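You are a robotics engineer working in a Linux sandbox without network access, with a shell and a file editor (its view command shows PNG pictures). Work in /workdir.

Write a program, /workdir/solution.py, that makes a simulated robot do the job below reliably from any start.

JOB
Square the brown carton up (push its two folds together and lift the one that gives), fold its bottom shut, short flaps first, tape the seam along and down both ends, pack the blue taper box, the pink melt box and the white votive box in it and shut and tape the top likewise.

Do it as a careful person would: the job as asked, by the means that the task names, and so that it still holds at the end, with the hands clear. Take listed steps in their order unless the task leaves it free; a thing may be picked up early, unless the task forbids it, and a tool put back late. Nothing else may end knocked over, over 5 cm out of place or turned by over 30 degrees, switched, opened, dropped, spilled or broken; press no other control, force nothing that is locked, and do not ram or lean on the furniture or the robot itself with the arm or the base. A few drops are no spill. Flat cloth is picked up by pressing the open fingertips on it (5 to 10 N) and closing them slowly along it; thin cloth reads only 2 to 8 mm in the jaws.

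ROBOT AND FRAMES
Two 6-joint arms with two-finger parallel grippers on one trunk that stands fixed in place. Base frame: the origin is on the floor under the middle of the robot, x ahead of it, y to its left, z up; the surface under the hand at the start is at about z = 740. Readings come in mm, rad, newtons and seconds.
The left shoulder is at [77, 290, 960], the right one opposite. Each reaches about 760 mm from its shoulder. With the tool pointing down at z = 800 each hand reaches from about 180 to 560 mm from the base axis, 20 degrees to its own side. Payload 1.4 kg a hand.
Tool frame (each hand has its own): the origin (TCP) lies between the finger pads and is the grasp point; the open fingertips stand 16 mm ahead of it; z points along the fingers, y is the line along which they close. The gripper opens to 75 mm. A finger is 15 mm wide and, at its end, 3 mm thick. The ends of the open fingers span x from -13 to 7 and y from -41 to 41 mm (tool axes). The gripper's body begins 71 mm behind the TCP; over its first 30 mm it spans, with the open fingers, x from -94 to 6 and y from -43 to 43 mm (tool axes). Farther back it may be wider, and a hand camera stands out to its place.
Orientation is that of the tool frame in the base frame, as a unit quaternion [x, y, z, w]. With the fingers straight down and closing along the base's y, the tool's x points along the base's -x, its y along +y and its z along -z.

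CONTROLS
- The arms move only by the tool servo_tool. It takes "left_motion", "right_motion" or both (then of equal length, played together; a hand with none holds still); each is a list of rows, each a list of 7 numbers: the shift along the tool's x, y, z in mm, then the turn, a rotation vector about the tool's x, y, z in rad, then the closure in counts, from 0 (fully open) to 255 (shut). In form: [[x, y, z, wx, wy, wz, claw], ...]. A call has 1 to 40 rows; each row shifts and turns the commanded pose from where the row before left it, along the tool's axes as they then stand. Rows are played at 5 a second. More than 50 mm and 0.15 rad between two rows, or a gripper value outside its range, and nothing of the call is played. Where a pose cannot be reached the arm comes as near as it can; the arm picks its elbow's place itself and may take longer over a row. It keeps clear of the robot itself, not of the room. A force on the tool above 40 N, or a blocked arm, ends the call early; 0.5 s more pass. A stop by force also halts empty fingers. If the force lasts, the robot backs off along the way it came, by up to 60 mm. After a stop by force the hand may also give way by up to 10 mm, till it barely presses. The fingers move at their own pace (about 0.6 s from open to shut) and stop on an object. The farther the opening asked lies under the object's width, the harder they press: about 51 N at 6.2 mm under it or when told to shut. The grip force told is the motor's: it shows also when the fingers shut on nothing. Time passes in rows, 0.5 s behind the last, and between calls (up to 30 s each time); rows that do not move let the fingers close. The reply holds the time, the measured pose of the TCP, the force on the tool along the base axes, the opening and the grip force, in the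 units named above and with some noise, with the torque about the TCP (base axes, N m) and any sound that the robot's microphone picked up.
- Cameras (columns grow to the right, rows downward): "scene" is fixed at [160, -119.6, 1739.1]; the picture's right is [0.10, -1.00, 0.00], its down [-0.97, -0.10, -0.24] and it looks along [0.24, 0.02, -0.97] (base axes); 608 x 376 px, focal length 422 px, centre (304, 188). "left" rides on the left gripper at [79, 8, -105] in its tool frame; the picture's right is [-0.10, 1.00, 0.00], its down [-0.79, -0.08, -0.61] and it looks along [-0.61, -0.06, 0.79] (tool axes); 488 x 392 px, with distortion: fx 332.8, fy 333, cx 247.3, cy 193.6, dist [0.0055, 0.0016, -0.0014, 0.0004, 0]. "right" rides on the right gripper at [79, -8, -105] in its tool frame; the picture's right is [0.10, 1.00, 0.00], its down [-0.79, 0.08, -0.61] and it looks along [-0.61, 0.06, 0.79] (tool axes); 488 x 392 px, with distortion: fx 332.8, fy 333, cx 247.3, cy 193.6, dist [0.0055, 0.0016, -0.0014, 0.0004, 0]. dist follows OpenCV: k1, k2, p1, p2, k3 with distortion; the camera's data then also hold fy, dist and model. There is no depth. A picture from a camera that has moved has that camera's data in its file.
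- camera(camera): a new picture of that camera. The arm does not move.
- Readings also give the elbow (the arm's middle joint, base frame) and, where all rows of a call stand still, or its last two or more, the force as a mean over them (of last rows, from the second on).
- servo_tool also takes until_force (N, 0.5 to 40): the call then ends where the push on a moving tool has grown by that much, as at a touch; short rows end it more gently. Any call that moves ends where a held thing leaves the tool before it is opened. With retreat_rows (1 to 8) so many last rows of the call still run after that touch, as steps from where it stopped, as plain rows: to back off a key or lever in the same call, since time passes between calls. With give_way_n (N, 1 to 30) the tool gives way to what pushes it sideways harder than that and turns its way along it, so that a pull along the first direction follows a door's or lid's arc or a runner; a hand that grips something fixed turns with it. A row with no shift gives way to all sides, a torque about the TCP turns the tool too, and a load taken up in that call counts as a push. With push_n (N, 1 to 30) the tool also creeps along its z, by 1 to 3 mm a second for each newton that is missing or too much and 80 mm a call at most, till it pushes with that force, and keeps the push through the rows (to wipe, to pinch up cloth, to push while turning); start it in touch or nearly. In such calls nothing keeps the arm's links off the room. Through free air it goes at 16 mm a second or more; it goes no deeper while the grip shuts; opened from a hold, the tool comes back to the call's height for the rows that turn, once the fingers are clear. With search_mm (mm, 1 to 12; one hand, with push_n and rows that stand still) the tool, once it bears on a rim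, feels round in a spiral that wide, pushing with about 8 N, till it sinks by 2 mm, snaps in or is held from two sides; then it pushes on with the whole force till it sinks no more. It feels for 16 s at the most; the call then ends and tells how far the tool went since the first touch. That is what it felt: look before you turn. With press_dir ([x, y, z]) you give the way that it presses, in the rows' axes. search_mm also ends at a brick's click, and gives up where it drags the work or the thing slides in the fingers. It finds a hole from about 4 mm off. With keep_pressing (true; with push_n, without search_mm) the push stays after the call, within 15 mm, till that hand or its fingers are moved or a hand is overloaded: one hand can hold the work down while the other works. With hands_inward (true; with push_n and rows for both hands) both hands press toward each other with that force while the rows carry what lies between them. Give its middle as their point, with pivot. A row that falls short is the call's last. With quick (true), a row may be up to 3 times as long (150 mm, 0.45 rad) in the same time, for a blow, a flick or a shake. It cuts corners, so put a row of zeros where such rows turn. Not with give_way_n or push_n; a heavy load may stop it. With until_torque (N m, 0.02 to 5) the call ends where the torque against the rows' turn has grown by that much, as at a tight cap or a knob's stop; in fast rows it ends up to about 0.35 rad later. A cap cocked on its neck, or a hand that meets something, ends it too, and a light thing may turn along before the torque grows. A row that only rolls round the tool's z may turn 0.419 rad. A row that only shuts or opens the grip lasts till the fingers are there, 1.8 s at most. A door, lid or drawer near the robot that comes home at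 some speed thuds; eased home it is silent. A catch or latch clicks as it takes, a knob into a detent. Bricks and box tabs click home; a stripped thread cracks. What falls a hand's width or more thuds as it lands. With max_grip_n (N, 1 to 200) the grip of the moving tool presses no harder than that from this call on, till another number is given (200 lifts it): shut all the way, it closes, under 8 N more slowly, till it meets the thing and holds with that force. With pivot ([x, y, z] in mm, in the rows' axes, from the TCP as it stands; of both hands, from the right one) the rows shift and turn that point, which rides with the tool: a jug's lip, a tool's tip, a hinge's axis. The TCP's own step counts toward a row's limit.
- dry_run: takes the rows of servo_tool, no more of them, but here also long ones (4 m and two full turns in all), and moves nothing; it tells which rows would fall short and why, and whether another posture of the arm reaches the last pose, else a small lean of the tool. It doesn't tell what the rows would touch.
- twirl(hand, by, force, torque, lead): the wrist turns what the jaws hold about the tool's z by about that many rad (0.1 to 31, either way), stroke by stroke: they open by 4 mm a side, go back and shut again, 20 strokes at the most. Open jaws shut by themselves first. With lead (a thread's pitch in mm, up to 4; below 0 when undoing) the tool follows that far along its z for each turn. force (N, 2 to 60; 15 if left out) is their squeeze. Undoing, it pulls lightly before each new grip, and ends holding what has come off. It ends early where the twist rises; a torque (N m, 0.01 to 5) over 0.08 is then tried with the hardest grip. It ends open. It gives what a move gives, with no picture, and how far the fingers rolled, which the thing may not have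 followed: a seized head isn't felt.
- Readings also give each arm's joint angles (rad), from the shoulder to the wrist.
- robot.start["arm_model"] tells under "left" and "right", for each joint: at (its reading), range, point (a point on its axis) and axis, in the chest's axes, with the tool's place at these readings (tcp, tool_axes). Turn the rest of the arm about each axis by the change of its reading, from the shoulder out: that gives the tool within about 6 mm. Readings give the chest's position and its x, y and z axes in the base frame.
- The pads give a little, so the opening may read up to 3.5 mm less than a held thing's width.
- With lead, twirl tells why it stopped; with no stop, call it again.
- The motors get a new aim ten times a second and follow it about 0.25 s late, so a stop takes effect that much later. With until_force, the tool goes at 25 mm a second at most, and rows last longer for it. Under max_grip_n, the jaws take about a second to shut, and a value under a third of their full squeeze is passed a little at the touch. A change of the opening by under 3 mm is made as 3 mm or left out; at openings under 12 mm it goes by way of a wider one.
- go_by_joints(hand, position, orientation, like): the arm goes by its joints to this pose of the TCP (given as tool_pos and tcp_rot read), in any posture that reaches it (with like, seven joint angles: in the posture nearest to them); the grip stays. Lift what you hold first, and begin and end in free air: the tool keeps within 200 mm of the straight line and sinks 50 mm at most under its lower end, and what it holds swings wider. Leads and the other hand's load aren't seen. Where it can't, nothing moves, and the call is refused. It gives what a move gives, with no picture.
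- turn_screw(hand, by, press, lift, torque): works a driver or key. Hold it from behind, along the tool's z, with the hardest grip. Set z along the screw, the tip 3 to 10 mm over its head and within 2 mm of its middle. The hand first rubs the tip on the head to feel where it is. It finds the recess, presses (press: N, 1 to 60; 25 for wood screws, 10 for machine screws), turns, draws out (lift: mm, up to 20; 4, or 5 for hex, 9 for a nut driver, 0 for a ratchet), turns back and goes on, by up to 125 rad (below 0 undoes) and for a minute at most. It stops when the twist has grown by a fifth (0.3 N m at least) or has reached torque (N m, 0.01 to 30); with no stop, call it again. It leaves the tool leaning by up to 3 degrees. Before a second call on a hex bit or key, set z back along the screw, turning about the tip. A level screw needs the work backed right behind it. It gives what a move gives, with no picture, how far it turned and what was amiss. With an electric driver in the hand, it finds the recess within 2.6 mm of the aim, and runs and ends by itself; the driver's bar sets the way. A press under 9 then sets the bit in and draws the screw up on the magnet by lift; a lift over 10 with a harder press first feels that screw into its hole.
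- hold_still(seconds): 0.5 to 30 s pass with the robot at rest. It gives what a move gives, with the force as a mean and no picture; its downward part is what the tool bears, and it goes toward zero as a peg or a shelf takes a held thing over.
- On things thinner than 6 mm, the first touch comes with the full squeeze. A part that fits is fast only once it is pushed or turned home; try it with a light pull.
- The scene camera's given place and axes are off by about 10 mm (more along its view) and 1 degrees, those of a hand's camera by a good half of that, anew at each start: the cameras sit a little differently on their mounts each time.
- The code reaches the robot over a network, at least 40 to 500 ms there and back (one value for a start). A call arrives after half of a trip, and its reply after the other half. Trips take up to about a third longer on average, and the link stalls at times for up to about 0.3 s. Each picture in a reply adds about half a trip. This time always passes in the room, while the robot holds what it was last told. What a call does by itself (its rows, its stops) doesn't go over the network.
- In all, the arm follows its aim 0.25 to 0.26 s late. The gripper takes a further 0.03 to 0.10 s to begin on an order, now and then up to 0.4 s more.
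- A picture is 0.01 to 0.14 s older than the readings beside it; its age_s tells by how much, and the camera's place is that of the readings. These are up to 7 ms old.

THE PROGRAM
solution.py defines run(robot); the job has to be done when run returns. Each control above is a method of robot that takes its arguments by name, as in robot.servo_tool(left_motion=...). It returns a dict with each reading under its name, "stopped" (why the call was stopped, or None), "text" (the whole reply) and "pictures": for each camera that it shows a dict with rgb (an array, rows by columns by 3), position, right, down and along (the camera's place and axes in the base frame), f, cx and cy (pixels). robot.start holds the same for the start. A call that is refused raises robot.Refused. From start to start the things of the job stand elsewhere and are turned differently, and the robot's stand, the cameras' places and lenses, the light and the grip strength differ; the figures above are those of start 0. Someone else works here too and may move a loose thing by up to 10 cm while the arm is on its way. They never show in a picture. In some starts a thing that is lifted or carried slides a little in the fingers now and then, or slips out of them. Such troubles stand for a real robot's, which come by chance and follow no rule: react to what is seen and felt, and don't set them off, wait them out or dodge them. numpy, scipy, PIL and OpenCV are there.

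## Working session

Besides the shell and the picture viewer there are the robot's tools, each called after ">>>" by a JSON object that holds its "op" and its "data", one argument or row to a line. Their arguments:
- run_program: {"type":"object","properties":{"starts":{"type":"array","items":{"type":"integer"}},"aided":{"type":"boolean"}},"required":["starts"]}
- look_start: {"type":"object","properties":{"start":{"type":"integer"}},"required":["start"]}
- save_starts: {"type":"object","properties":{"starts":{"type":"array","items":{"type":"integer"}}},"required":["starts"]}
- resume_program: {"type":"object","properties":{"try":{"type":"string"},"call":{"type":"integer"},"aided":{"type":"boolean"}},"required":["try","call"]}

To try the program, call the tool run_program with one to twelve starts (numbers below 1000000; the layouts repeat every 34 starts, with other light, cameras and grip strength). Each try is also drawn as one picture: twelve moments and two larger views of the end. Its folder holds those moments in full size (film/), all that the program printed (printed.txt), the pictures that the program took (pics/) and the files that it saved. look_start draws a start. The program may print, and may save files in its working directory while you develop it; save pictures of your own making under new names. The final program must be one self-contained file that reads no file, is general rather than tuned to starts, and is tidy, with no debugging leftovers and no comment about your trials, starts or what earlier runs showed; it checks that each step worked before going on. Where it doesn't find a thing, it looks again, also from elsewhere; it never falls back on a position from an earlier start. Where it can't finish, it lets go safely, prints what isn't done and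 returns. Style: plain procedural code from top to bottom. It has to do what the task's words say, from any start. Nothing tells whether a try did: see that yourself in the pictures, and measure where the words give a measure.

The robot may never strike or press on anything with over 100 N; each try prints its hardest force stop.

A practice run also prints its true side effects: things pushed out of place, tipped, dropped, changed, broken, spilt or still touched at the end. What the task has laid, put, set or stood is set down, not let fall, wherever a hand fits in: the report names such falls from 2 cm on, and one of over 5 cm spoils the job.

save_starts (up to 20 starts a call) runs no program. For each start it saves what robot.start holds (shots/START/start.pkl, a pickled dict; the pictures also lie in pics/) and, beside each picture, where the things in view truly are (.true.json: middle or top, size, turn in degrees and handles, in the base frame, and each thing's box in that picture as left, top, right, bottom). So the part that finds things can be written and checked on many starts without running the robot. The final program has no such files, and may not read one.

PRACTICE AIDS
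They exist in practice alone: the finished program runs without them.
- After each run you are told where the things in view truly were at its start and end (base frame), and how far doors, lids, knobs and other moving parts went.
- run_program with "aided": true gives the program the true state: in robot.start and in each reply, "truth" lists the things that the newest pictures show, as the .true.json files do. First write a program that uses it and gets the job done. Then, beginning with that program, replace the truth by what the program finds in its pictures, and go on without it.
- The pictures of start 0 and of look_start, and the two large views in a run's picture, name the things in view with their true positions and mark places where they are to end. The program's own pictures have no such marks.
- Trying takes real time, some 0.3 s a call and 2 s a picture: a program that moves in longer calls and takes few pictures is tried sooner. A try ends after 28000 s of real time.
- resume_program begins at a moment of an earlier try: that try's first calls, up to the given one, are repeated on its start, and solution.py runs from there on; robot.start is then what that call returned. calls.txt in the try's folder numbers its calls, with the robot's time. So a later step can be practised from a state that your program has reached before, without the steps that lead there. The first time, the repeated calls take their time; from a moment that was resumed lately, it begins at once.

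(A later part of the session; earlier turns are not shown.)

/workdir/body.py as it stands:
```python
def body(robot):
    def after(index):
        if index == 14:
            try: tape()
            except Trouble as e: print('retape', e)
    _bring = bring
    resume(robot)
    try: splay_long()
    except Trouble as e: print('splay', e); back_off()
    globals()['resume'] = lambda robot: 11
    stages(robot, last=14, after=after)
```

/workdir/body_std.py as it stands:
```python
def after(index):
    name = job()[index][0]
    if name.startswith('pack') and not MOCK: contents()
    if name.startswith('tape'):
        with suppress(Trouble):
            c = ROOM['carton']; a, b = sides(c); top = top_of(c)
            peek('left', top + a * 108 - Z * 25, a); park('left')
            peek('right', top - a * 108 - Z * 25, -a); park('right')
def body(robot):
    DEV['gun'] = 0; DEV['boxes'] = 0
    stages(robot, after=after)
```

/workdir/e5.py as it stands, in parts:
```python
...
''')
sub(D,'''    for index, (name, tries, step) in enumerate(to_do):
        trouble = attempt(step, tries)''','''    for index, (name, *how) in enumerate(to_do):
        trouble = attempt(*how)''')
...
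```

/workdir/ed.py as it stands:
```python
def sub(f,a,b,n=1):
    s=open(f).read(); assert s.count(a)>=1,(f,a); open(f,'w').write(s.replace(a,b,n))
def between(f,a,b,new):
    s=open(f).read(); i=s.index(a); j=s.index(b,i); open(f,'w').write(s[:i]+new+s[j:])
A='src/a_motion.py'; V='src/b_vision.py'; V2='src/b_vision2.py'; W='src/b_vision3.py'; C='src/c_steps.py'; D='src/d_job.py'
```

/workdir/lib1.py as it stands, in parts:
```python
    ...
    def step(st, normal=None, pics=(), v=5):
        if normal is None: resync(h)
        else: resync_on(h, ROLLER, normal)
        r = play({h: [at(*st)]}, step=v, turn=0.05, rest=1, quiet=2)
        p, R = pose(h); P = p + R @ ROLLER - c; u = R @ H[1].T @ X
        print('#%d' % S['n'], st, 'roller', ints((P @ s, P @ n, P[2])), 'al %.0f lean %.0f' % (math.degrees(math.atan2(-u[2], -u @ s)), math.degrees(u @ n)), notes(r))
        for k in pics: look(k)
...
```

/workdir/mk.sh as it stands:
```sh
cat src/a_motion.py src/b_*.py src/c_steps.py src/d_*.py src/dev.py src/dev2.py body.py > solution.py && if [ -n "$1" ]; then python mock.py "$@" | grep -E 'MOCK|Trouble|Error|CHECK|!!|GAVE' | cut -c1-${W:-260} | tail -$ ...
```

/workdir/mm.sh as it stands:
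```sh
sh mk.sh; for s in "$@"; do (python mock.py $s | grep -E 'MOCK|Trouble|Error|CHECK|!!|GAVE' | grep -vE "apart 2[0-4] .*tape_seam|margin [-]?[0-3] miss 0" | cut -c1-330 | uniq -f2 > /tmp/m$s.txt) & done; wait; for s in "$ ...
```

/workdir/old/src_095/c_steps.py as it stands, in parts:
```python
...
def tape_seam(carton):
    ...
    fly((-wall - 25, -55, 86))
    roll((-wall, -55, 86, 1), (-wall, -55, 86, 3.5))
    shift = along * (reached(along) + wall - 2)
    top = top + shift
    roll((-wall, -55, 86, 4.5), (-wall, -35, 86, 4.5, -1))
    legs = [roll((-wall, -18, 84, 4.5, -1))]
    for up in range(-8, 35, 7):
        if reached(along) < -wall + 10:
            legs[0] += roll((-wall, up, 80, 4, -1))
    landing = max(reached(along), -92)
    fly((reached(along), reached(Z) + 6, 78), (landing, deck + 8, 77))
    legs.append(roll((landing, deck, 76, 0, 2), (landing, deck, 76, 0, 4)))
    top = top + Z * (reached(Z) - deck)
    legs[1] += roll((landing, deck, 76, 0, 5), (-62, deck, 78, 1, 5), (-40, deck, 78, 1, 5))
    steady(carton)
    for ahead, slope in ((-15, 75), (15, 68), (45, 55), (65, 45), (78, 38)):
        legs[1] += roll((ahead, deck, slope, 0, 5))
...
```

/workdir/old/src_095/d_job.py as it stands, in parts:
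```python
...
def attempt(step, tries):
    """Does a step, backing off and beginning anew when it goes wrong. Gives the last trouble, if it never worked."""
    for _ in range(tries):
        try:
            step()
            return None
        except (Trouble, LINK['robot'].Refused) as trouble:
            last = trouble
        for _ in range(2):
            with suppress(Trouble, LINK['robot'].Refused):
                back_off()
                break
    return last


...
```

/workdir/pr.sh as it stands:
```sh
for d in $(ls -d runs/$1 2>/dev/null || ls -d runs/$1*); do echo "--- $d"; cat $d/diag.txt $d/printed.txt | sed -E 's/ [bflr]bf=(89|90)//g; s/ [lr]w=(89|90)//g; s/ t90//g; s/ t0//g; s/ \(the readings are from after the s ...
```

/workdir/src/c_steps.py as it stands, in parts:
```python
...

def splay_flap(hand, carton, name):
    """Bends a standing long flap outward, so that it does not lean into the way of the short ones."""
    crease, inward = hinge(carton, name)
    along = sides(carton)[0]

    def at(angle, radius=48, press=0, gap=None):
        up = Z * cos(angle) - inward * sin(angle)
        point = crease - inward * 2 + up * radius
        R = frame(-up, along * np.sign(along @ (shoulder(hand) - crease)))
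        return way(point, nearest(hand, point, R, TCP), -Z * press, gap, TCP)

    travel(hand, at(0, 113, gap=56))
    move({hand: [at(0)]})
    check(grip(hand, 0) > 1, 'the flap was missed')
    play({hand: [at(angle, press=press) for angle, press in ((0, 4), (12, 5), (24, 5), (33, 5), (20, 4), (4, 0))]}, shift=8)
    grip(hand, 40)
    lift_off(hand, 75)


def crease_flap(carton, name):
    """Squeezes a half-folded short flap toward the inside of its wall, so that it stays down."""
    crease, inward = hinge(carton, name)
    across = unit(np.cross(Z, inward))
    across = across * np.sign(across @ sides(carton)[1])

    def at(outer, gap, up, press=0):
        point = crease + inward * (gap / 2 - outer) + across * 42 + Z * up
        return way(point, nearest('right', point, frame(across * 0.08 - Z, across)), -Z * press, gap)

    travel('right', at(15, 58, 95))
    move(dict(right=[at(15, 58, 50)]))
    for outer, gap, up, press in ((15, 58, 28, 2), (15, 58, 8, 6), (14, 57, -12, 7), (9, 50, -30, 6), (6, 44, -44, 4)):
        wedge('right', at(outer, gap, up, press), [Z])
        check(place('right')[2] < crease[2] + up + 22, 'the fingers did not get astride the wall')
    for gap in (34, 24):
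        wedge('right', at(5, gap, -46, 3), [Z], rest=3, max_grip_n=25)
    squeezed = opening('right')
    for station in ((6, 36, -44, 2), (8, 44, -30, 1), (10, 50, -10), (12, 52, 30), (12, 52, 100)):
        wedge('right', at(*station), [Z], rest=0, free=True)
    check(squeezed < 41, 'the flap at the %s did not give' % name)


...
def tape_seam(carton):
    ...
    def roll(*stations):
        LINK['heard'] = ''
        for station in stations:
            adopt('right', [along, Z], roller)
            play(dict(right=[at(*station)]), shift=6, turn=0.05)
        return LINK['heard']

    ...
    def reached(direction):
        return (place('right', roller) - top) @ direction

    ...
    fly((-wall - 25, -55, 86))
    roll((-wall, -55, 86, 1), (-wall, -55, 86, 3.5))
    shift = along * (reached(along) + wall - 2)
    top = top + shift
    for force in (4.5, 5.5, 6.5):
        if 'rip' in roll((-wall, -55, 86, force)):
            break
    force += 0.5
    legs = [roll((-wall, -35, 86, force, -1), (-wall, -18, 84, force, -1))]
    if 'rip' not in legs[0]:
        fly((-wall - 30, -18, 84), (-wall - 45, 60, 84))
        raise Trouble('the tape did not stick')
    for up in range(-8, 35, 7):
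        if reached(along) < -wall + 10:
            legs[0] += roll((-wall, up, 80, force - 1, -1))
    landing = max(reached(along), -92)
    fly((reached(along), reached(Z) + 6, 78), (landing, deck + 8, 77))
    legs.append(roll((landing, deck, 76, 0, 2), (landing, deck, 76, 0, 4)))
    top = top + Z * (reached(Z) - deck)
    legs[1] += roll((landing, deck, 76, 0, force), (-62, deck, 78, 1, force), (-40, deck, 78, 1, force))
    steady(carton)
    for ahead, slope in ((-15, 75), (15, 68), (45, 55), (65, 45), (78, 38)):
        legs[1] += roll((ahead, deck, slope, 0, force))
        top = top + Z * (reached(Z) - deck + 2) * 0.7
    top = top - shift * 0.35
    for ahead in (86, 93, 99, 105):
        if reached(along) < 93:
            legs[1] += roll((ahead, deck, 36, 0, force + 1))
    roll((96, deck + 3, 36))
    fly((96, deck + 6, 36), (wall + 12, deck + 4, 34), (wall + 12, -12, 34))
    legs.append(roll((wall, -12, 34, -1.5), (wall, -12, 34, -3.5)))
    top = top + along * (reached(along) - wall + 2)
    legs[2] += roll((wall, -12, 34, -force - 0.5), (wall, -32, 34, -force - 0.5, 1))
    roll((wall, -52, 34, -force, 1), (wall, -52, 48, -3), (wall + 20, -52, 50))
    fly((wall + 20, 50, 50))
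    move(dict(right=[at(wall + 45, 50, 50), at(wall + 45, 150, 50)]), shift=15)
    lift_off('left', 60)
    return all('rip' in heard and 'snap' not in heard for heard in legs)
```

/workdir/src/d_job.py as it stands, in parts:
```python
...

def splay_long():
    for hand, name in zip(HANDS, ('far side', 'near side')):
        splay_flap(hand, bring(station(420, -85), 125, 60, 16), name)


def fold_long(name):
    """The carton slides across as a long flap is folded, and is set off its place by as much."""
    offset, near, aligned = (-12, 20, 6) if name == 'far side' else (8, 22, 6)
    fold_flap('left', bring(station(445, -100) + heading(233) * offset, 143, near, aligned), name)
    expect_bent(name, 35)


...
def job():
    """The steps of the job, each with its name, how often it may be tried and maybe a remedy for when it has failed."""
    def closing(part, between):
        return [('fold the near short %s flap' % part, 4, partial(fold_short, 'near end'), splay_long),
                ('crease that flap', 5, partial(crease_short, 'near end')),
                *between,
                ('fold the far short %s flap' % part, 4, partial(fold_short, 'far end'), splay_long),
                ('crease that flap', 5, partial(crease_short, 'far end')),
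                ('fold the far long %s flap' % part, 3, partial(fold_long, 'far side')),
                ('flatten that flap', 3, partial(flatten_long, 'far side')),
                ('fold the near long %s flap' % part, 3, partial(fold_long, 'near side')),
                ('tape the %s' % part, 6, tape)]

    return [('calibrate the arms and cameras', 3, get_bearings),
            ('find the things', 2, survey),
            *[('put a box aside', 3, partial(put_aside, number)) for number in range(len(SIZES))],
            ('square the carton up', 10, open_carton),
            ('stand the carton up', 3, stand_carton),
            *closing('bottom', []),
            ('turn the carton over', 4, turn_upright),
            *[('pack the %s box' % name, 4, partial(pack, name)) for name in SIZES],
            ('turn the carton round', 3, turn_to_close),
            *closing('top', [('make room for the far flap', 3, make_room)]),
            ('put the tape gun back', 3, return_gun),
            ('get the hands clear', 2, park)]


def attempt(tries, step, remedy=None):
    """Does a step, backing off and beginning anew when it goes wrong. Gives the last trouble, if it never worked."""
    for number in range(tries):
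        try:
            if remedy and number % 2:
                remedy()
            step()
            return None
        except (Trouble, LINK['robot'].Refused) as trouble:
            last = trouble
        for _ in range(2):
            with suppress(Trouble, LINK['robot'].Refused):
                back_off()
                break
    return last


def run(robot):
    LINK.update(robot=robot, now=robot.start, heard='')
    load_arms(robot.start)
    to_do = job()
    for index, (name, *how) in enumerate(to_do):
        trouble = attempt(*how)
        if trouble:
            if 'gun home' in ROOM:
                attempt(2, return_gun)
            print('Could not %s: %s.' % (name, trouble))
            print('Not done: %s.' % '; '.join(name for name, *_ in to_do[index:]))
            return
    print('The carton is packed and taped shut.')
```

```bash
cd /workdir && cat > e1.py <<'EOF'
exec(open('ed.py').read())
between(C,"def splay_flap(","def crease_flap(","")
between(D,"def splay_long(","def fold_long(","")
sub(D,", splay_long)",")",2)
sub(D,'each with its name, how often it may be tried and maybe a remedy for when it has failed."""','each with its name and how often it may be tried."""')
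sub(D,"def attempt(tries, step, remedy=None):","def attempt(tries, step):")
sub(D,"""    for number in range(tries):
        try:
            if remedy and number % 2:
                remedy()
            step()""","""    for _ in range(tries):
        try:
            step()""")
sub(D,"""    for index, (name, *how) in enumerate(to_do):
        trouble = attempt(*how)""","""    for index, (name, tries, step) in enumerate(to_do):
        trouble = attempt(tries, step)""")
sub(C,"legs = [roll((-wall, -35, 86, force, -1), (-wall, -18, 84, force, -1))]","legs = [roll((-wall, -35, 86, force, -1), (-wall, -20, 84, force - 1, -1))]")
sub(C,"legs[0] += roll((-wall, up, 80, force - 1, -1))","legs[0] += roll((-wall, up, 80, 4, -1))")
sub(C,"landing = max(reached(along), -92)","landing = np.clip(reached(along), -92, -80)")
sub(C,"roll((wall, -12, 34, -force - 0.5), (wall, -32, 34, -force - 0.5, 1))","roll((wall, -12, 34, -force), (wall, -32, 34, -force, 1))")
EOF
python e1.py && cp body_std.py body.py && time sh mm.sh 12 4 && sh mk.sh && cp -r src old/src_098; ls runs | tail -8
```

```text
-- 12
MOCK deviations {'within_reach': 68, 'take_box': 7, 'lay_box': 0, 'hook_box': 49, 'drag_flat': 27, 'pin_lower_layer': 0, 'lift_off': 12, 'stroke': 24, 'crease_flap': 21, 'carry': 10, 'arch': 11, 'steady': 0, 'align': 33, 'turn_over': 0, 'lower_box': 15, 'shove_contents': 9}
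MOCK END, time 1438
-- 4
MOCK deviations {'within_reach': 51, 'take_box': 10, 'lay_box': 0, 'hook_box': 42, 'drag_flat': 9, 'pin_lower_layer': 7, 'lift_off': 12, 'stroke': 24, 'crease_flap': 21, 'carry': 10, 'arch': 11, 'steady': 0, 'align': 33, 'turn_over': 0, 'lower_box': 15, 'shove_contents': 9}
MOCK END, time 1402
095_start28
095_start30
095_start32
095_start6
095_start86
095_start88
096_start86
097_start86
real	0m28.977s
user	0m55.870s
sys	0m0.186s
```

>>> {"op": "run_program", "data": {
  "starts": [102,103,107,109,110,124,125,128,129,131,133,135],
  "aided": true
}}

```text
start 102: the program ran to its end; ended at 1612 s after 673 calls; force stops 0; side effects: none; picture: runs/098_start102/film.png
truly, at the start (base frame, mm): brown carton middle [378.0, -105.0, 742.0], turned -90.0 degrees; blue taper box middle [374.0, 208.0, 753.0], turned 2.0 degrees; brown carton inside top [333.0, -105.0, 818.0], turned -90.0 degrees; pink melt box middle [308.0, 113.0, 757.0], turned 13.0 degrees; white votive box middle [562.0, 83.0, 760.0], turned 116.0 degrees; brown carton left bottom flap middle [293.0, -75.0, 748.0], turned to 0.0 degrees (shut 90.0, open 0.0); brown carton front bottom flap middle [289.0, -105.0, 742.0], turned to 0.0 degrees (shut 90.0, open 0.0); brown carton left wall middle [378.0, -75.0, 748.0], turned to 2.0 degrees (shut 90.0, open 0.0); purple wax rosette middle [348.0, 286.0, 766.0], turned 132.0 degrees; brown carton back bottom flap middle [289.0, -255.0, 751.0], turned to 0.0 degrees (shut 90.0, open 0.0); brown carton back wall middle [378.0, -255.0, 751.0], turned to 178.0 degrees (shut 90.0, open 0.0); brown carton left top flap middle [463.0, -75.0, 748.0], turned to 0.0 degrees (shut 90.0, open 0.0); teal wax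 rosette middle [408.0, 286.0, 766.0], turned -154.0 degrees; brown carton front top flap middle [467.0, -105.0, 742.0], turned to 0.0 degrees (shut 90.0, open 0.0); pink wax bloom middle [348.0, 344.0, 766.0], turned 95.0 degrees; brown carton back top flap middle [467.0, -255.0, 751.0], turned to 0.0 degrees (shut 90.0, open 0.0)
truly, at the end (base frame, mm): brown carton middle [405.0, -147.0, 792.0], turned 144.0 degrees
truly, parts that move: brown carton left bottom flap turns from 90 (shut) to 0 (open) degrees: 0 at the start, -0.3 to 157.7 on the way, 89.7 at the end; brown carton front bottom flap turns from 90 (shut) to 0 (open) degrees: 0 at the start, -0.2 to 90.3 on the way, 90 at the end; brown carton left wall turns from 90 (shut) to 0 (open) degrees: 2 at the start, 2 to 135.1 on the way, 87.4 at the end; brown carton back bottom flap turns from 90 (shut) to 0 (open) degrees: 0 at the start, -17.9 to 90.3 on the way, 90 at the end; brown carton back wall turns from 90 (shut) to 0 (open) degrees: 178 at the start, 45 to 178 on the way, 92.6 at the end; brown carton left top flap turns from 90 (shut) to 0 (open) degrees: 0 at the start, -1.3 to 149.8 on the way, 90 at the end; brown carton front top flap turns from 90 (shut) to 0 (open) degrees: 0 at the start, -9.8 to 90.3 on the way, 90.3 at the end; brown carton back top flap turns from 90 (shut) to 0 (open) degrees: 0 at the start, -2.7 to 90.3 on the way, 90.3 at the end
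got to 31 troubles in [14]

start 103: the program ran to its end; ended at 1526 s after 655 calls; force stops 0; side effects: none; picture: runs/098_start103/film.png
truly, at the start (base frame, mm): brown carton middle [354.0, -190.0, 742.0], turned -69.0 degrees; blue taper box middle [305.0, 115.0, 753.0], turned -13.0 degrees; brown carton inside top [312.0, -206.0, 818.0], turned -69.0 degrees; pink melt box middle [280.0, -3.0, 757.0], turned 1.0 degrees; white votive box middle [475.0, 58.0, 760.0], turned -121.0 degrees; brown carton back bottom flap middle [324.0, -362.0, 751.0], turned to 0.0 degrees (shut 90.0, open 0.0); brown carton back wall middle [407.0, -330.0, 751.0], turned to 178.0 degrees (shut 90.0, open 0.0); brown carton front bottom flap middle [271.0, -221.0, 742.0], turned to 0.0 degrees (shut 90.0, open 0.0); brown carton left bottom flap middle [263.0, -192.0, 748.0], turned to 0.0 degrees (shut 90.0, open 0.0); brown carton back top flap middle [490.0, -298.0, 751.0], turned to 0.0 degrees (shut 90.0, open 0.0); brown carton left wall middle [343.0, -162.0, 748.0], turned to 2.0 degrees (shut 90.0, open 0.0); brown carton front top flap middle [437.0, -158.0, 742.0], turned to 0.0 degrees (shut 90.0, open 0.0); green tape gun middle [412.0, -543.0, 769.0], turned 6.0 degrees; brown carton left top flap middle [422.0, -131.0, 748.0], turned to 0.0 degrees (shut 90.0, open 0.0); teal wax rosette middle [408.0, 236.0, 766.0], turned -154.0 degrees; pink wax bloom middle [348.0, 294.0, 766.0], turned 95.0 degrees
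truly, at the end (base frame, mm): brown carton middle [417.0, -130.0, 792.0], turned 142.0 degrees
truly, parts that move: brown carton back bottom flap turns from 90 (shut) to 0 (open) degrees: 0 at the start, -18 to 90.4 on the way, 90 at the end; brown carton back wall turns from 90 (shut) to 0 (open) degrees: 178 at the start, 45 to 178 on the way, 92.3 at the end; brown carton front bottom flap turns from 90 (shut) to 0 (open) degrees: 0 at the start, -0.2 to 90.3 on the way, 90 at the end; brown carton left bottom flap turns from 90 (shut) to 0 (open) degrees: 0 at the start, 0 to 162.8 on the way, 89.7 at the end; brown carton back top flap turns from 90 (shut) to 0 (open) degrees: 0 at the start, -3.4 to 90.3 on the way, 90.3 at the end; brown carton left wall turns from 90 (shut) to 0 (open) degrees: 2 at the start, 2 to 135.1 on the way, 87.7 at the end; brown carton front top flap turns from 90 (shut) to 0 (open) degrees: 0 at the start, -13.5 to 90.3 on the way, 90.2 at the end; brown carton left top flap turns from 90 (shut) to 0 (open) degrees: 0 at the start, -1.4 to 149.7 on the way, 90 at the end
got to 31 troubles in [19]

start 107: the program ran to its end; ended at 2024 s after 826 calls; force stops 0; side effects: none; picture: runs/098_start107/film.png
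truly, at the start (base frame, mm): brown carton middle [428.0, -58.0, 742.0], turned -73.0 degrees; blue taper box middle [564.0, 310.0, 753.0], turned 2.0 degrees; brown carton inside top [386.0, -71.0, 818.0], turned -73.0 degrees; pink melt box middle [342.0, 209.0, 757.0], turned -169.0 degrees; white votive box middle [554.0, 181.0, 760.0], turned -54.0 degrees; brown carton left bottom flap middle [338.0, -54.0, 748.0], turned to 0.0 degrees (shut 90.0, open 0.0); brown carton front bottom flap middle [343.0, -84.0, 742.0], turned to 0.0 degrees (shut 90.0, open 0.0); brown carton left wall middle [419.0, -29.0, 748.0], turned to 2.0 degrees (shut 90.0, open 0.0); brown carton back bottom flap middle [388.0, -227.0, 751.0], turned to 0.0 degrees (shut 90.0, open 0.0); purple wax rosette middle [398.0, 386.0, 766.0], turned 132.0 degrees; brown carton back wall middle [472.0, -201.0, 751.0], turned to 178.0 degrees (shut 90.0, open 0.0); teal wax rosette middle [458.0, 386.0, 766.0], turned -154.0 degrees; pink wax bloom middle [398.0, 444.0, 766.0], turned 95.0 degrees; brown carton left top flap middle [501.0, -4.0, 748.0], turned to 0.0 degrees (shut 90.0, open 0.0); brown carton front top flap middle [513.0, -32.0, 742.0], turned to 0.0 degrees (shut 90.0, open 0.0); plant board middle [458.0, 415.0, 750.0], turned -90.0 degrees
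truly, at the end (base frame, mm): brown carton middle [413.0, -159.0, 792.0], turned 142.0 degrees
truly, parts that move: brown carton left bottom flap turns from 90 (shut) to 0 (open) degrees: 0 at the start, 0 to 157.1 on the way, 89.7 at the end; brown carton front bottom flap turns from 90 (shut) to 0 (open) degrees: 0 at the start, -0.2 to 90.2 on the way, 90 at the end; brown carton left wall turns from 90 (shut) to 0 (open) degrees: 2 at the start, 2 to 135 on the way, 87.4 at the end; brown carton back bottom flap turns from 90 (shut) to 0 (open) degrees: 0 at the start, -17.5 to 90.3 on the way, 90 at the end; brown carton back wall turns from 90 (shut) to 0 (open) degrees: 178 at the start, 45 to 178 on the way, 92.6 at the end; brown carton left top flap turns from 90 (shut) to 0 (open) degrees: 0 at the start, -1.1 to 149.8 on the way, 90 at the end; brown carton front top flap turns from 90 (shut) to 0 (open) degrees: 0 at the start, -10.2 to 90.3 on the way, 90.2 at the end; brown carton back top flap turns from 90 (shut) to 0 (open) degrees: 0 at the start, -2.5 to 90.3 on the way, 90.3 at the end
got to 31 troubles in [28, 28, 28]

start 109: the program ran to its end; ended at 537 s after 199 calls; force stops 0; side effects: none; picture: runs/098_start109/film.png
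truly, at the start (base frame, mm): brown carton middle [474.0, -61.0, 742.0], turned -79.0 degrees; blue taper box middle [721.0, 151.0, 753.0], turned -122.0 degrees; brown carton inside top [431.0, -69.0, 818.0], turned -79.0 degrees; pink melt box middle [411.0, 109.0, 757.0], turned 7.0 degrees; white votive box middle [558.0, 176.0, 760.0], turned 142.0 degrees; brown carton left bottom flap middle [385.0, -47.0, 748.0], turned to 0.0 degrees (shut 90.0, open 0.0); brown carton front bottom flap middle [387.0, -78.0, 742.0], turned to 0.0 degrees (shut 90.0, open 0.0); brown carton left wall middle [469.0, -31.0, 748.0], turned to 2.0 degrees (shut 90.0, open 0.0); brown carton back bottom flap middle [416.0, -225.0, 751.0], turned to 0.0 degrees (shut 90.0, open 0.0); brown carton back wall middle [503.0, -208.0, 751.0], turned to 178.0 degrees (shut 90.0, open 0.0); purple wax rosette middle [448.0, 336.0, 766.0], turned 132.0 degrees; brown carton left top flap middle [552.0, -15.0, 748.0], turned to 0.0 degrees (shut 90.0, open 0.0); brown carton front top flap middle [562.0, -43.0, 742.0], turned to 0.0 degrees (shut 90.0, open 0.0); teal wax rosette middle [508.0, 336.0, 766.0], turned -154.0 degrees; pink wax bloom middle [448.0, 394.0, 766.0], turned 95.0 degrees; brown carton back top flap middle [591.0, -190.0, 751.0], turned to 0.0 degrees (shut 90.0, open 0.0)
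truly, at the end (base frame, mm): brown carton middle [474.0, -61.0, 742.0], turned -79.0 degrees; blue taper box middle [721.0, 151.0, 753.0], turned -122.0 degrees; brown carton inside top [431.0, -69.0, 818.0], turned -79.0 degrees; pink melt box middle [373.0, 163.0, 766.0], turned 35.0 degrees; white votive box middle [558.0, 176.0, 760.0], turned 142.0 degrees
truly, parts that move: brown carton left bottom flap turns from 90 (shut) to 0 (open) degrees: 0 at the start, 0 to 0 on the way, 0 at the end; brown carton front bottom flap turns from 90 (shut) to 0 (open) degrees: 0 at the start, 0 to 0 on the way, 0 at the end; brown carton left wall turns from 90 (shut) to 0 (open) degrees: 2 at the start, 2 to 2 on the way, 2 at the end; brown carton back bottom flap turns from 90 (shut) to 0 (open) degrees: 0 at the start, 0 to 0 on the way, 0 at the end; brown carton back wall turns from 90 (shut) to 0 (open) degrees: 178 at the start, 178 to 178 on the way, 178 at the end; brown carton left top flap turns from 90 (shut) to 0 (open) degrees: 0 at the start, 0 to 0 on the way, 0 at the end; brown carton front top flap turns from 90 (shut) to 0 (open) degrees: 0 at the start, 0 to 0 on the way, 0 at the end; brown carton back top flap turns from 90 (shut) to 0 (open) degrees: 0 at the start, 0 to 0 on the way, 0 at the end
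GAVE UP at 2 put a box aside the pink box could not be picked up [2, 2, 2]

start 110: the program ran to its end; ended at 1492 s after 642 calls; force stops 0; side effects: none; picture: runs/098_start110/film.png
truly, at the start (base frame, mm): blue taper box middle [512.0, 73.0, 753.0], turned -124.0 degrees; brown carton inside top [478.0, -133.0, 818.0], turned -110.0 degrees; pink melt box middle [355.0, 11.0, 757.0], turned -169.0 degrees; white votive box middle [368.0, 119.0, 760.0], turned 39.0 degrees; brown carton back bottom flap middle [385.0, -258.0, 751.0], turned to 0.0 degrees (shut 90.0, open 0.0); brown carton front bottom flap middle [437.0, -117.0, 742.0], turned to 0.0 degrees (shut 90.0, open 0.0); brown carton left bottom flap middle [451.0, -90.0, 748.0], turned to 0.0 degrees (shut 90.0, open 0.0); brown carton back wall middle [468.0, -289.0, 751.0], turned to 178.0 degrees (shut 90.0, open 0.0); purple wax rosette middle [448.0, 236.0, 766.0], turned 132.0 degrees; brown carton left wall middle [531.0, -120.0, 748.0], turned to 2.0 degrees (shut 90.0, open 0.0); pink wax bloom middle [448.0, 294.0, 766.0], turned 95.0 degrees; teal wax rosette middle [508.0, 236.0, 766.0], turned -154.0 degrees; brown carton back top flap middle [552.0, -319.0, 751.0], turned to 0.0 degrees (shut 90.0, open 0.0); plant board middle [508.0, 265.0, 750.0], turned -90.0 degrees; brown carton front top flap middle [604.0, -179.0, 742.0], turned to 0.0 degrees (shut 90.0, open 0.0); brown carton left top flap middle [610.0, -149.0, 748.0], turned to 0.0 degrees (shut 90.0, open 0.0)
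truly, at the end (base frame, mm): brown carton middle [409.0, -160.0, 792.0], turned 143.0 degrees
truly, parts that move: brown carton back bottom flap turns from 90 (shut) to 0 (open) degrees: 0 at the start, -15.6 to 90.3 on the way, 90 at the end; brown carton front bottom flap turns from 90 (shut) to 0 (open) degrees: 0 at the start, -0.2 to 90.3 on the way, 90 at the end; brown carton left bottom flap turns from 90 (shut) to 0 (open) degrees: 0 at the start, 0 to 159.3 on the way, 89.7 at the end; brown carton back wall turns from 90 (shut) to 0 (open) degrees: 178 at the start, 45 to 178 on the way, 92.6 at the end; brown carton left wall turns from 90 (shut) to 0 (open) degrees: 2 at the start, 2 to 135.1 on the way, 87.4 at the end; brown carton back top flap turns from 90 (shut) to 0 (open) degrees: 0 at the start, -2.8 to 90.3 on the way, 90.3 at the end; brown carton front top flap turns from 90 (shut) to 0 (open) degrees: 0 at the start, -10.5 to 90.3 on the way, 90.3 at the end; brown carton left top flap turns from 90 (shut) to 0 (open) degrees: 0 at the start, -1.5 to 149.8 on the way, 90 at the end
got to 31 troubles in []

start 124: the program ran to its end; ended at 1910 s after 822 calls; force stops 0; side effects: none; picture: runs/098_start124/film.png
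truly, at the start (base frame, mm): brown carton middle [461.0, -20.0, 742.0], turned -94.0 degrees; blue taper box middle [574.0, 238.0, 753.0], turned 0.0 degrees; brown carton inside top [417.0, -17.0, 818.0], turned -94.0 degrees; pink melt box middle [508.0, 168.0, 757.0], turned 2.0 degrees; white votive box middle [434.0, 309.0, 760.0], turned 8.0 degrees; brown carton back bottom flap middle [362.0, -163.0, 751.0], turned to 0.0 degrees (shut 90.0, open 0.0); brown carton front bottom flap middle [373.0, -14.0, 742.0], turned to 0.0 degrees (shut 90.0, open 0.0); brown carton left bottom flap middle [378.0, 16.0, 748.0], turned to 0.0 degrees (shut 90.0, open 0.0); brown carton back wall middle [451.0, -169.0, 751.0], turned to 178.0 degrees (shut 90.0, open 0.0); brown carton left wall middle [463.0, 11.0, 748.0], turned to 2.0 degrees (shut 90.0, open 0.0); brown carton back top flap middle [540.0, -175.0, 751.0], turned to 0.0 degrees (shut 90.0, open 0.0); brown carton front top flap middle [550.0, -26.0, 742.0], turned to 0.0 degrees (shut 90.0, open 0.0); brown carton left top flap middle [548.0, 5.0, 748.0], turned to 0.0 degrees (shut 90.0, open 0.0); purple wax rosette middle [498.0, 386.0, 766.0], turned 132.0 degrees; pink wax bloom middle [498.0, 444.0, 766.0], turned 95.0 degrees; teal wax rosette middle [558.0, 386.0, 766.0], turned -154.0 degrees
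truly, at the end (base frame, mm): brown carton middle [426.0, -157.0, 792.0], turned 145.0 degrees
truly, parts that move: brown carton back bottom flap turns from 90 (shut) to 0 (open) degrees: 0 at the start, -17.1 to 90.4 on the way, 90 at the end; brown carton front bottom flap turns from 90 (shut) to 0 (open) degrees: 0 at the start, -0.4 to 90.4 on the way, 90 at the end; brown carton left bottom flap turns from 90 (shut) to 0 (open) degrees: 0 at the start, -0.2 to 160.2 on the way, 89.7 at the end; brown carton back wall turns from 90 (shut) to 0 (open) degrees: 178 at the start, 45 to 178 on the way, 92.6 at the end; brown carton left wall turns from 90 (shut) to 0 (open) degrees: 2 at the start, 2 to 135 on the way, 87.4 at the end; brown carton back top flap turns from 90 (shut) to 0 (open) degrees: 0 at the start, -2.7 to 90.3 on the way, 90.3 at the end; brown carton front top flap turns from 90 (shut) to 0 (open) degrees: 0 at the start, -14.3 to 90.3 on the way, 90.2 at the end; brown carton left top flap turns from 90 (shut) to 0 (open) degrees: 0 at the start, -1.6 to 149.9 on the way, 90 at the end
got to 31 troubles in [14, 25, 28, 29]

start 125: the program ran to its end; ended at 1397 s after 601 calls; force stops 0; side effects: none; picture: runs/098_start125/film.png
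truly, at the start (base frame, mm): brown carton middle [411.0, -144.0, 742.0], turned -12.0 degrees; blue taper box middle [391.0, 189.0, 753.0], turned -96.0 degrees; brown carton inside top [402.0, -188.0, 818.0], turned -12.0 degrees; pink melt box middle [538.0, 227.0, 757.0], turned 14.0 degrees; white votive box middle [541.0, 98.0, 760.0], turned -38.0 degrees; brown carton left bottom flap middle [364.0, -221.0, 748.0], turned to 0.0 degrees (shut 90.0, open 0.0); brown carton front bottom flap middle [392.0, -231.0, 742.0], turned to 0.1 degrees (shut 90.0, open 0.0); brown carton left wall middle [382.0, -138.0, 748.0], turned to 2.0 degrees (shut 90.0, open 0.0); brown carton left top flap middle [400.0, -55.0, 748.0], turned to 0.0 degrees (shut 90.0, open 0.0); brown carton front top flap middle [430.0, -57.0, 742.0], turned to 0.0 degrees (shut 90.0, open 0.0); brown carton back bottom flap middle [539.0, -263.0, 751.0], turned to 0.0 degrees (shut 90.0, open 0.0); brown carton back wall middle [558.0, -176.0, 751.0], turned to 178.0 degrees (shut 90.0, open 0.0); green tape gun middle [412.0, -443.0, 769.0], turned 6.0 degrees; purple wax rosette middle [348.0, 336.0, 766.0], turned 132.0 degrees; brown carton right bottom flap middle [569.0, -266.0, 744.0], turned to -0.0 degrees (shut 90.0, open 0.0); brown carton back top flap middle [577.0, -89.0, 751.0], turned to 0.0 degrees (shut 90.0, open 0.0)
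truly, at the end (base frame, mm): brown carton middle [500.0, -17.0, 866.0], turned 145.0 degrees; blue taper box middle [276.0, 585.0, 753.0], turned 91.0 degrees; pink melt box middle [274.0, 424.0, 757.0], turned 91.0 degrees; white votive box middle [268.0, 277.0, 760.0], turned -89.0 degrees; pink wax bloom middle [348.0, 394.0, 766.0], turned 95.0 degrees; yellow wax bloom middle [348.0, 786.0, 766.0], turned -53.0 degrees
truly, parts that move: brown carton left bottom flap turns from 90 (shut) to 0 (open) degrees: 0 at the start, 0 to 162.3 on the way, 91.8 at the end; brown carton front bottom flap turns from 90 (shut) to 0 (open) degrees: 0.1 at the start, -0.2 to 89.8 on the way, 48.8 at the end; brown carton left wall turns from 90 (shut) to 0 (open) degrees: 2 at the start, 2 to 135 on the way, 87.4 at the end; brown carton left top flap turns from 90 (shut) to 0 (open) degrees: 0 at the start, 0 to 0.3 on the way, 0.2 at the end; brown carton front top flap turns from 90 (shut) to 0 (open) degrees: 0 at the start, -2.7 to 5.5 on the way, 1.9 at the end; brown carton back bottom flap turns from 90 (shut) to 0 (open) degrees: 0 at the start, -17.7 to 90.3 on the way, 46.3 at the end; brown carton back wall turns from 90 (shut) to 0 (open) degrees: 178 at the start, 45 to 178 on the way, 92.6 at the end; brown carton right bottom flap turns from 90 (shut) to 0 (open) degrees: -0 at the start, -0.2 to 162.1 on the way, 90.9 at the end
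GAVE UP at 14 tape the bottom the tape gun could not be shifted [3, 14, 14, 14, 14, 14, 14]

start 128: the program ran to its end; ended at 1821 s after 667 calls; force stops 0; side effects: none; picture: runs/098_start128/film.png
truly, at the start (base frame, mm): blue taper box middle [380.0, 178.0, 753.0], turned -10.0 degrees; brown carton inside top [384.0, -209.0, 818.0], turned 11.0 degrees; pink melt box middle [374.0, 54.0, 757.0], turned -157.0 degrees; white votive box middle [514.0, 77.0, 760.0], turned -174.0 degrees; brown carton left bottom flap middle [362.0, -254.0, 748.0], turned to 0.0 degrees (shut 90.0, open 0.0); brown carton left wall middle [346.0, -170.0, 748.0], turned to 2.0 degrees (shut 90.0, open 0.0); pink wax bloom middle [398.0, 344.0, 766.0], turned 95.0 degrees; brown carton front bottom flap middle [392.0, -252.0, 742.0], turned to 0.0 degrees (shut 90.0, open 0.0); purple wax rosette middle [398.0, 286.0, 766.0], turned 132.0 degrees; brown carton left top flap middle [330.0, -87.0, 748.0], turned to 0.0 degrees (shut 90.0, open 0.0); brown carton front top flap middle [359.0, -78.0, 742.0], turned to 0.0 degrees (shut 90.0, open 0.0); teal wax rosette middle [458.0, 286.0, 766.0], turned -154.0 degrees; plant board middle [458.0, 315.0, 750.0], turned -90.0 degrees; concrete candle trough middle [478.0, 540.0, 763.0], turned -90.0 degrees; tall wax cactus middle [518.0, 315.0, 782.0], turned -117.0 degrees; brown carton back bottom flap middle [539.0, -224.0, 751.0], turned to 0.0 degrees (shut 90.0, open 0.0)
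truly, at the end (base frame, mm): brown carton middle [415.0, -144.0, 792.0], turned 143.0 degrees
truly, parts that move: brown carton left bottom flap turns from 90 (shut) to 0 (open) degrees: 0 at the start, 0 to 162.7 on the way, 89.7 at the end; brown carton left wall turns from 90 (shut) to 0 (open) degrees: 2 at the start, 2 to 135.1 on the way, 87.4 at the end; brown carton front bottom flap turns from 90 (shut) to 0 (open) degrees: 0 at the start, -0.3 to 90.4 on the way, 90 at the end; brown carton left top flap turns from 90 (shut) to 0 (open) degrees: 0 at the start, -1.3 to 149.8 on the way, 90 at the end; brown carton front top flap turns from 90 (shut) to 0 (open) degrees: 0 at the start, -14.4 to 90.3 on the way, 90.2 at the end; brown carton back bottom flap turns from 90 (shut) to 0 (open) degrees: 0 at the start, -17.2 to 90.5 on the way, 90 at the end; brown carton back top flap turns from 90 (shut) to 0 (open) degrees: 0 at the start, -2.9 to 90.3 on the way, 90.3 at the end; brown carton back wall turns from 90 (shut) to 0 (open) degrees: 178 at the start, 45 to 178 on the way, 92.6 at the end
got to 31 troubles in []

start 129: the program ran to its end; ended at 923 s after 323 calls; force stops 0; side effects: none; picture: runs/098_start129/film.png
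truly, at the start (base frame, mm): brown carton middle [419.0, -142.0, 742.0], turned -98.0 degrees; blue taper box middle [575.0, 157.0, 753.0], turned -87.0 degrees; brown carton inside top [374.0, -136.0, 818.0], turned -98.0 degrees; pink melt box middle [394.0, 100.0, 757.0], turned 163.0 degrees; white votive box middle [275.0, 197.0, 760.0], turned 97.0 degrees; brown carton back wall middle [399.0, -290.0, 751.0], turned to 178.0 degrees (shut 90.0, open 0.0); brown carton back bottom flap middle [311.0, -279.0, 751.0], turned to 0.0 degrees (shut 90.0, open 0.0); brown carton front bottom flap middle [330.0, -130.0, 742.0], turned to 0.0 degrees (shut 90.0, open 0.0); brown carton left wall middle [422.0, -112.0, 748.0], turned to 2.0 degrees (shut 90.0, open 0.0); brown carton left bottom flap middle [338.0, -101.0, 748.0], turned to 0.0 degrees (shut 90.0, open 0.0); brown carton back top flap middle [487.0, -302.0, 751.0], turned to 0.0 degrees (shut 90.0, open 0.0); brown carton front top flap middle [507.0, -153.0, 742.0], turned to 0.0 degrees (shut 90.0, open 0.0); brown carton left top flap middle [507.0, -123.0, 748.0], turned to 0.0 degrees (shut 90.0, open 0.0); purple wax rosette middle [348.0, 286.0, 766.0], turned 132.0 degrees; teal wax rosette middle [408.0, 286.0, 766.0], turned -154.0 degrees; pink wax bloom middle [348.0, 344.0, 766.0], turned 95.0 degrees
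truly, at the end (base frame, mm): brown carton middle [484.0, -62.0, 742.0], turned -93.0 degrees; blue taper box middle [267.0, 255.0, 753.0], turned -89.0 degrees; brown carton inside top [439.0, -60.0, 819.0], turned -93.0 degrees; pink melt box middle [267.0, 416.0, 757.0], turned -90.0 degrees
truly, parts that move: brown carton back wall turns from 90 (shut) to 0 (open) degrees: 178 at the start, 45 to 178 on the way, 160.7 at the end; brown carton back bottom flap turns from 90 (shut) to 0 (open) degrees: 0 at the start, -1 to 1.2 on the way, -0 at the end; brown carton front bottom flap turns from 90 (shut) to 0 (open) degrees: 0 at the start, -0.1 to 5.1 on the way, -0.1 at the end; brown carton left wall turns from 90 (shut) to 0 (open) degrees: 2 at the start, 2 to 135.1 on the way, 19.3 at the end; brown carton left bottom flap turns from 90 (shut) to 0 (open) degrees: 0 at the start, 0 to 0.9 on the way, 0.4 at the end; brown carton back top flap turns from 90 (shut) to 0 (open) degrees: 0 at the start, 0 to 1.8 on the way, 0.4 at the end; brown carton front top flap turns from 90 (shut) to 0 (open) degrees: 0 at the start, 0 to 0.1 on the way, 0.1 at the end; brown carton left top flap turns from 90 (shut) to 0 (open) degrees: 0 at the start, 0 to 0 on the way, 0 at the end
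GAVE UP at 5 square the carton up the carton did not stay open [5, 5, 5, 5, 5, 5, 5, 5, 5, 5]

start 131: the program ran to its end; ended at 1670 s after 683 calls; force stops 0; side effects: none; picture: runs/098_start131/film.png
truly, at the start (base frame, mm): blue taper box middle [470.0, 129.0, 753.0], turned -20.0 degrees; brown carton inside top [487.0, -133.0, 818.0], turned -100.0 degrees; pink melt box middle [549.0, 22.0, 757.0], turned 8.0 degrees; white votive box middle [740.0, 101.0, 760.0], turned 15.0 degrees; purple wax rosette middle [498.0, 236.0, 766.0], turned 132.0 degrees; brown carton front bottom flap middle [443.0, -125.0, 742.0], turned to 0.0 degrees (shut 90.0, open 0.0); brown carton left bottom flap middle [452.0, -96.0, 748.0], turned to 0.0 degrees (shut 90.0, open 0.0); brown carton back bottom flap middle [417.0, -273.0, 751.0], turned to 0.0 degrees (shut 90.0, open 0.0); pink wax bloom middle [498.0, 294.0, 766.0], turned 95.0 degrees; teal wax rosette middle [558.0, 236.0, 766.0], turned -154.0 degrees; brown carton left wall middle [536.0, -111.0, 748.0], turned to 2.0 degrees (shut 90.0, open 0.0); plant board middle [558.0, 265.0, 750.0], turned -90.0 degrees; brown carton back wall middle [504.0, -288.0, 751.0], turned to 178.0 degrees (shut 90.0, open 0.0); tall wax cactus middle [618.0, 265.0, 782.0], turned -117.0 degrees; brown carton left top flap middle [619.0, -126.0, 748.0], turned to 0.0 degrees (shut 90.0, open 0.0); brown carton front top flap middle [618.0, -156.0, 742.0], turned to 0.0 degrees (shut 90.0, open 0.0)
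truly, at the end (base frame, mm): brown carton middle [428.0, -141.0, 792.0], turned 142.0 degrees
truly, parts that move: brown carton front bottom flap turns from 90 (shut) to 0 (open) degrees: 0 at the start, -0.2 to 90.4 on the way, 90 at the end; brown carton left bottom flap turns from 90 (shut) to 0 (open) degrees: 0 at the start, -0.2 to 160.3 on the way, 89.7 at the end; brown carton back bottom flap turns from 90 (shut) to 0 (open) degrees: 0 at the start, -17.5 to 90.4 on the way, 90 at the end; brown carton left wall turns from 90 (shut) to 0 (open) degrees: 2 at the start, 2 to 135 on the way, 87.5 at the end; brown carton back wall turns from 90 (shut) to 0 (open) degrees: 178 at the start, 45 to 178 on the way, 92.5 at the end; brown carton left top flap turns from 90 (shut) to 0 (open) degrees: 0 at the start, -1.5 to 149.7 on the way, 90 at the end; brown carton front top flap turns from 90 (shut) to 0 (open) degrees: 0 at the start, -18.8 to 90.3 on the way, 90.2 at the end; brown carton back top flap turns from 90 (shut) to 0 (open) degrees: 0 at the start, -4.2 to 90.3 on the way, 90.3 at the end
got to 31 troubles in []

start 133: the program ran to its end; ended at 1598 s after 594 calls; force stops 0; side effects: none; picture: runs/098_start133/film.png
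truly, at the start (base frame, mm): brown carton middle [337.0, -21.0, 742.0], turned -83.0 degrees; blue taper box middle [388.0, 248.0, 753.0], turned -7.0 degrees; brown carton inside top [293.0, -26.0, 818.0], turned -83.0 degrees; pink melt box middle [490.0, 130.0, 757.0], turned -2.0 degrees; white votive box middle [623.0, 120.0, 760.0], turned 107.0 degrees; brown carton back wall middle [356.0, -169.0, 751.0], turned to 178.0 degrees (shut 90.0, open 0.0); brown carton left wall middle [333.0, 9.0, 748.0], turned to 2.0 degrees (shut 90.0, open 0.0); brown carton front bottom flap middle [249.0, -32.0, 742.0], turned to 0.0 degrees (shut 90.0, open 0.0); purple wax rosette middle [398.0, 336.0, 766.0], turned 132.0 degrees; brown carton back bottom flap middle [268.0, -181.0, 751.0], turned to 0.0 degrees (shut 90.0, open 0.0); brown carton left bottom flap middle [249.0, -1.0, 748.0], turned to 0.0 degrees (shut 90.0, open 0.0); brown carton front top flap middle [425.0, -9.0, 742.0], turned to 0.0 degrees (shut 90.0, open 0.0); brown carton back top flap middle [444.0, -158.0, 751.0], turned to 0.0 degrees (shut 90.0, open 0.0); brown carton left top flap middle [418.0, 20.0, 748.0], turned to 0.0 degrees (shut 90.0, open 0.0); teal wax rosette middle [458.0, 336.0, 766.0], turned -154.0 degrees; pink wax bloom middle [398.0, 394.0, 766.0], turned 95.0 degrees
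truly, at the end (base frame, mm): brown carton middle [366.0, -139.0, 792.0], turned 126.0 degrees; blue taper box middle [433.0, -84.0, 760.0], turned -54.0 degrees; pink melt box middle [420.0, -87.0, 790.0], turned 8.0 degrees; white votive box middle [401.0, -41.0, 793.0], turned -172.0 degrees
truly, parts that move: brown carton back wall turns from 90 (shut) to 0 (open) degrees: 178 at the start, 45 to 178 on the way, 92.6 at the end; brown carton left wall turns from 90 (shut) to 0 (open) degrees: 2 at the start, 2 to 135 on the way, 87.4 at the end; brown carton front bottom flap turns from 90 (shut) to 0 (open) degrees: 0 at the start, -0.7 to 90.4 on the way, 90 at the end; brown carton back bottom flap turns from 90 (shut) to 0 (open) degrees: 0 at the start, -16.4 to 90.4 on the way, 90 at the end; brown carton left bottom flap turns from 90 (shut) to 0 (open) degrees: 0 at the start, -0.5 to 160.7 on the way, 89.7 at the end; brown carton front top flap turns from 90 (shut) to 0 (open) degrees: 0 at the start, -2.5 to 7 on the way, -0.6 at the end; brown carton back top flap turns from 90 (shut) to 0 (open) degrees: 0 at the start, -3 to 6.1 on the way, -0.8 at the end; brown carton left top flap turns from 90 (shut) to 0 (open) degrees: 0 at the start, -1.5 to 114.2 on the way, 68.4 at the end
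GAVE UP at 24 crease that flap the flap at the far end did not give [24, 24, 24, 24, 24]

start 135: the program ran to its end; ended at 1701 s after 672 calls; force stops 0; side effects: none; picture: runs/098_start135/film.png
truly, at the start (base frame, mm): brown carton middle [484.0, -196.0, 742.0], turned -89.0 degrees; blue taper box middle [374.0, 78.0, 753.0], turned -159.0 degrees; brown carton inside top [440.0, -196.0, 818.0], turned -89.0 degrees; pink melt box middle [342.0, -35.0, 757.0], turned 18.0 degrees; white votive box middle [543.0, 4.0, 760.0], turned 152.0 degrees; concrete candle trough middle [478.0, 440.0, 763.0], turned -90.0 degrees; brown carton left bottom flap middle [399.0, -167.0, 748.0], turned to 0.0 degrees (shut 90.0, open 0.0); brown carton front bottom flap middle [395.0, -197.0, 742.0], turned to 0.0 degrees (shut 90.0, open 0.0); brown carton back bottom flap middle [397.0, -347.0, 751.0], turned to 0.0 degrees (shut 90.0, open 0.0); yellow wax bloom middle [398.0, 636.0, 766.0], turned -53.0 degrees; brown carton left wall middle [484.0, -166.0, 748.0], turned to 2.0 degrees (shut 90.0, open 0.0); wooden tube wick middle [458.0, 636.0, 771.0], turned -90.0 degrees; pink wax bloom middle [398.0, 244.0, 766.0], turned 95.0 degrees; brown carton back wall middle [486.0, -346.0, 751.0], turned to 178.0 degrees (shut 90.0, open 0.0); plant board middle [458.0, 665.0, 750.0], turned -90.0 degrees; brown carton left top flap middle [569.0, -164.0, 748.0], turned to 0.0 degrees (shut 90.0, open 0.0)
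truly, at the end (base frame, mm): brown carton middle [401.0, -167.0, 792.0], turned 143.0 degrees
truly, parts that move: brown carton left bottom flap turns from 90 (shut) to 0 (open) degrees: 0 at the start, 0 to 161.3 on the way, 89.7 at the end; brown carton front bottom flap turns from 90 (shut) to 0 (open) degrees: 0 at the start, -0.2 to 90.4 on the way, 90 at the end; brown carton back bottom flap turns from 90 (shut) to 0 (open) degrees: 0 at the start, -15.5 to 90.4 on the way, 90 at the end; brown carton left wall turns from 90 (shut) to 0 (open) degrees: 2 at the start, 2 to 135.1 on the way, 87.9 at the end; brown carton back wall turns from 90 (shut) to 0 (open) degrees: 178 at the start, 45 to 178 on the way, 92.1 at the end; brown carton left top flap turns from 90 (shut) to 0 (open) degrees: 0 at the start, -1.4 to 149.8 on the way, 90 at the end; brown carton front top flap turns from 90 (shut) to 0 (open) degrees: 0 at the start, -14.1 to 90.3 on the way, 90.2 at the end; brown carton back top flap turns from 90 (shut) to 0 (open) degrees: 0 at the start, -2.4 to 90.3 on the way, 90.3 at the end
got to 31 troubles in [16]
```

```bash
cd /workdir; G='!!|GAVE' W=210 sh pr.sh 098
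```

```text
--- runs/098_start102
!! #272 tape the bottom: stopped in row 4 (right hand): the held thing left the tool; the comma tape:1637 take_gun:1360
--- runs/098_start103
!! #437 turn the carton round: a move fell short bring:1505 carry:1097 grip:386
--- runs/098_start107
!! #619 tape the top: the tape did not run in one piece tape:1645
!! #679 tape the top: the tape did not run in one piece tape:1645
!! #740 tape the top: the tape did not run in one piece tape:1645
--- runs/098_start109
!! #96 put a box aside: the pink box could not be picked up put_aside:1545 take_box:1312
!! #146 put a box aside: the pink box could not be picked up put_aside:1545 take_box:1312
!! #196 put a box aside: the pink box could not be picked up put_aside:1545 take_box:1312
 #199 537s == 2 GAVE UP [17:36] root(474,-61,742) y-79
GAVE UP at 2 put a box aside the pink box could not be picked up [2, 2, 2]
--- runs/098_start110
--- runs/098_start124
!! #335 tape the bottom: the tape did not run in one piece tape:1645
!! #597 fold the far long top flap: a move fell short bring:1505 carry:1097 grip:386
!! #725 tape the top: the tape did not run in one piece tape:1645
!! #802 put the tape gun back: stopped in row 1 (right hand): the held thing left the tool; the comma return_gun:1623 shift_gun:1612
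--- runs/098_start125
!! #63 put a box aside: stopped in row 6 (left hand): the held thing left the tool; the comman put_aside:1545 take_box:1308
!! #321 tape the bottom: the tape gun could not be shifted tape:1632 ready_gun:1619 shift_gun:1614
!! #376 tape the bottom: the tape gun could not be shifted tape:1632 ready_gun:1619 shift_gun:1614
!! #431 tape the bottom: the tape gun could not be shifted tape:1632 ready_gun:1619 shift_gun:1614
!! #486 tape the bottom: the tape gun could not be shifted tape:1632 ready_gun:1619 shift_gun:1614
!! #541 tape the bottom: the tape gun could not be shifted tape:1632 ready_gun:1619 shift_gun:1614
!! #596 tape the bottom: the tape gun could not be shifted tape:1632 ready_gun:1619 shift_gun:1614
 #601 1397s == 14 GAVE UP [17:55] root(500,-17,866) y145
GAVE UP at 14 tape the bottom the tape gun could not be shifted [3, 14, 14, 14, 14, 14, 14]
--- runs/098_start128
--- runs/098_start129
!! #121 square the carton up: the carton did not stay open open_carton:1565
!! #140 square the carton up: the carton did not stay open open_carton:1565
!! #180 square the carton up: the carton did not stay open open_carton:1565
!! #200 square the carton up: the carton did not stay open open_carton:1565
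!! #220 square the carton up: the carton did not stay open open_carton:1565
!! #240 square the carton up: the carton did not stay open open_carton:1565
!! #260 square the carton up: the carton did not stay open open_carton:1565
!! #280 square the carton up: the carton did not stay open open_carton:1565
!! #300 square the carton up: the carton did not stay open open_carton:1565
!! #320 square the carton up: the carton did not stay open open_carton:1565
 #323 923s == 5 GAVE UP [17:46] root(484,-62,742) y-93
GAVE UP at 5 square the carton up the carton did not stay open [5, 5, 5, 5, 5, 5, 5, 5, 5, 5]
--- runs/098_start131
--- runs/098_start133
!! #513 crease that flap: the flap at the far end did not give crease_short:1580 crease_flap:1209
!! #532 crease that flap: the flap at the far end did not give crease_short:1580 crease_flap:1209
!! #551 crease that flap: the flap at the far end did not give crease_short:1580 crease_flap:1209
!! #570 crease that flap: the flap at the far end did not give crease_short:1580 crease_flap:1209
!! #589 crease that flap: the flap at the far end did not give crease_short:1580 crease_flap:1209
 #594 1598s == 24 GAVE UP [18:00] root(366,-139,792) y126
GAVE UP at 24 crease that flap the flap at the far end did not give [24, 24, 24, 24, 24]
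--- runs/098_start135
!! #385 pack the blue box: a move fell short bring:1505 carry:1097 grip:386
```

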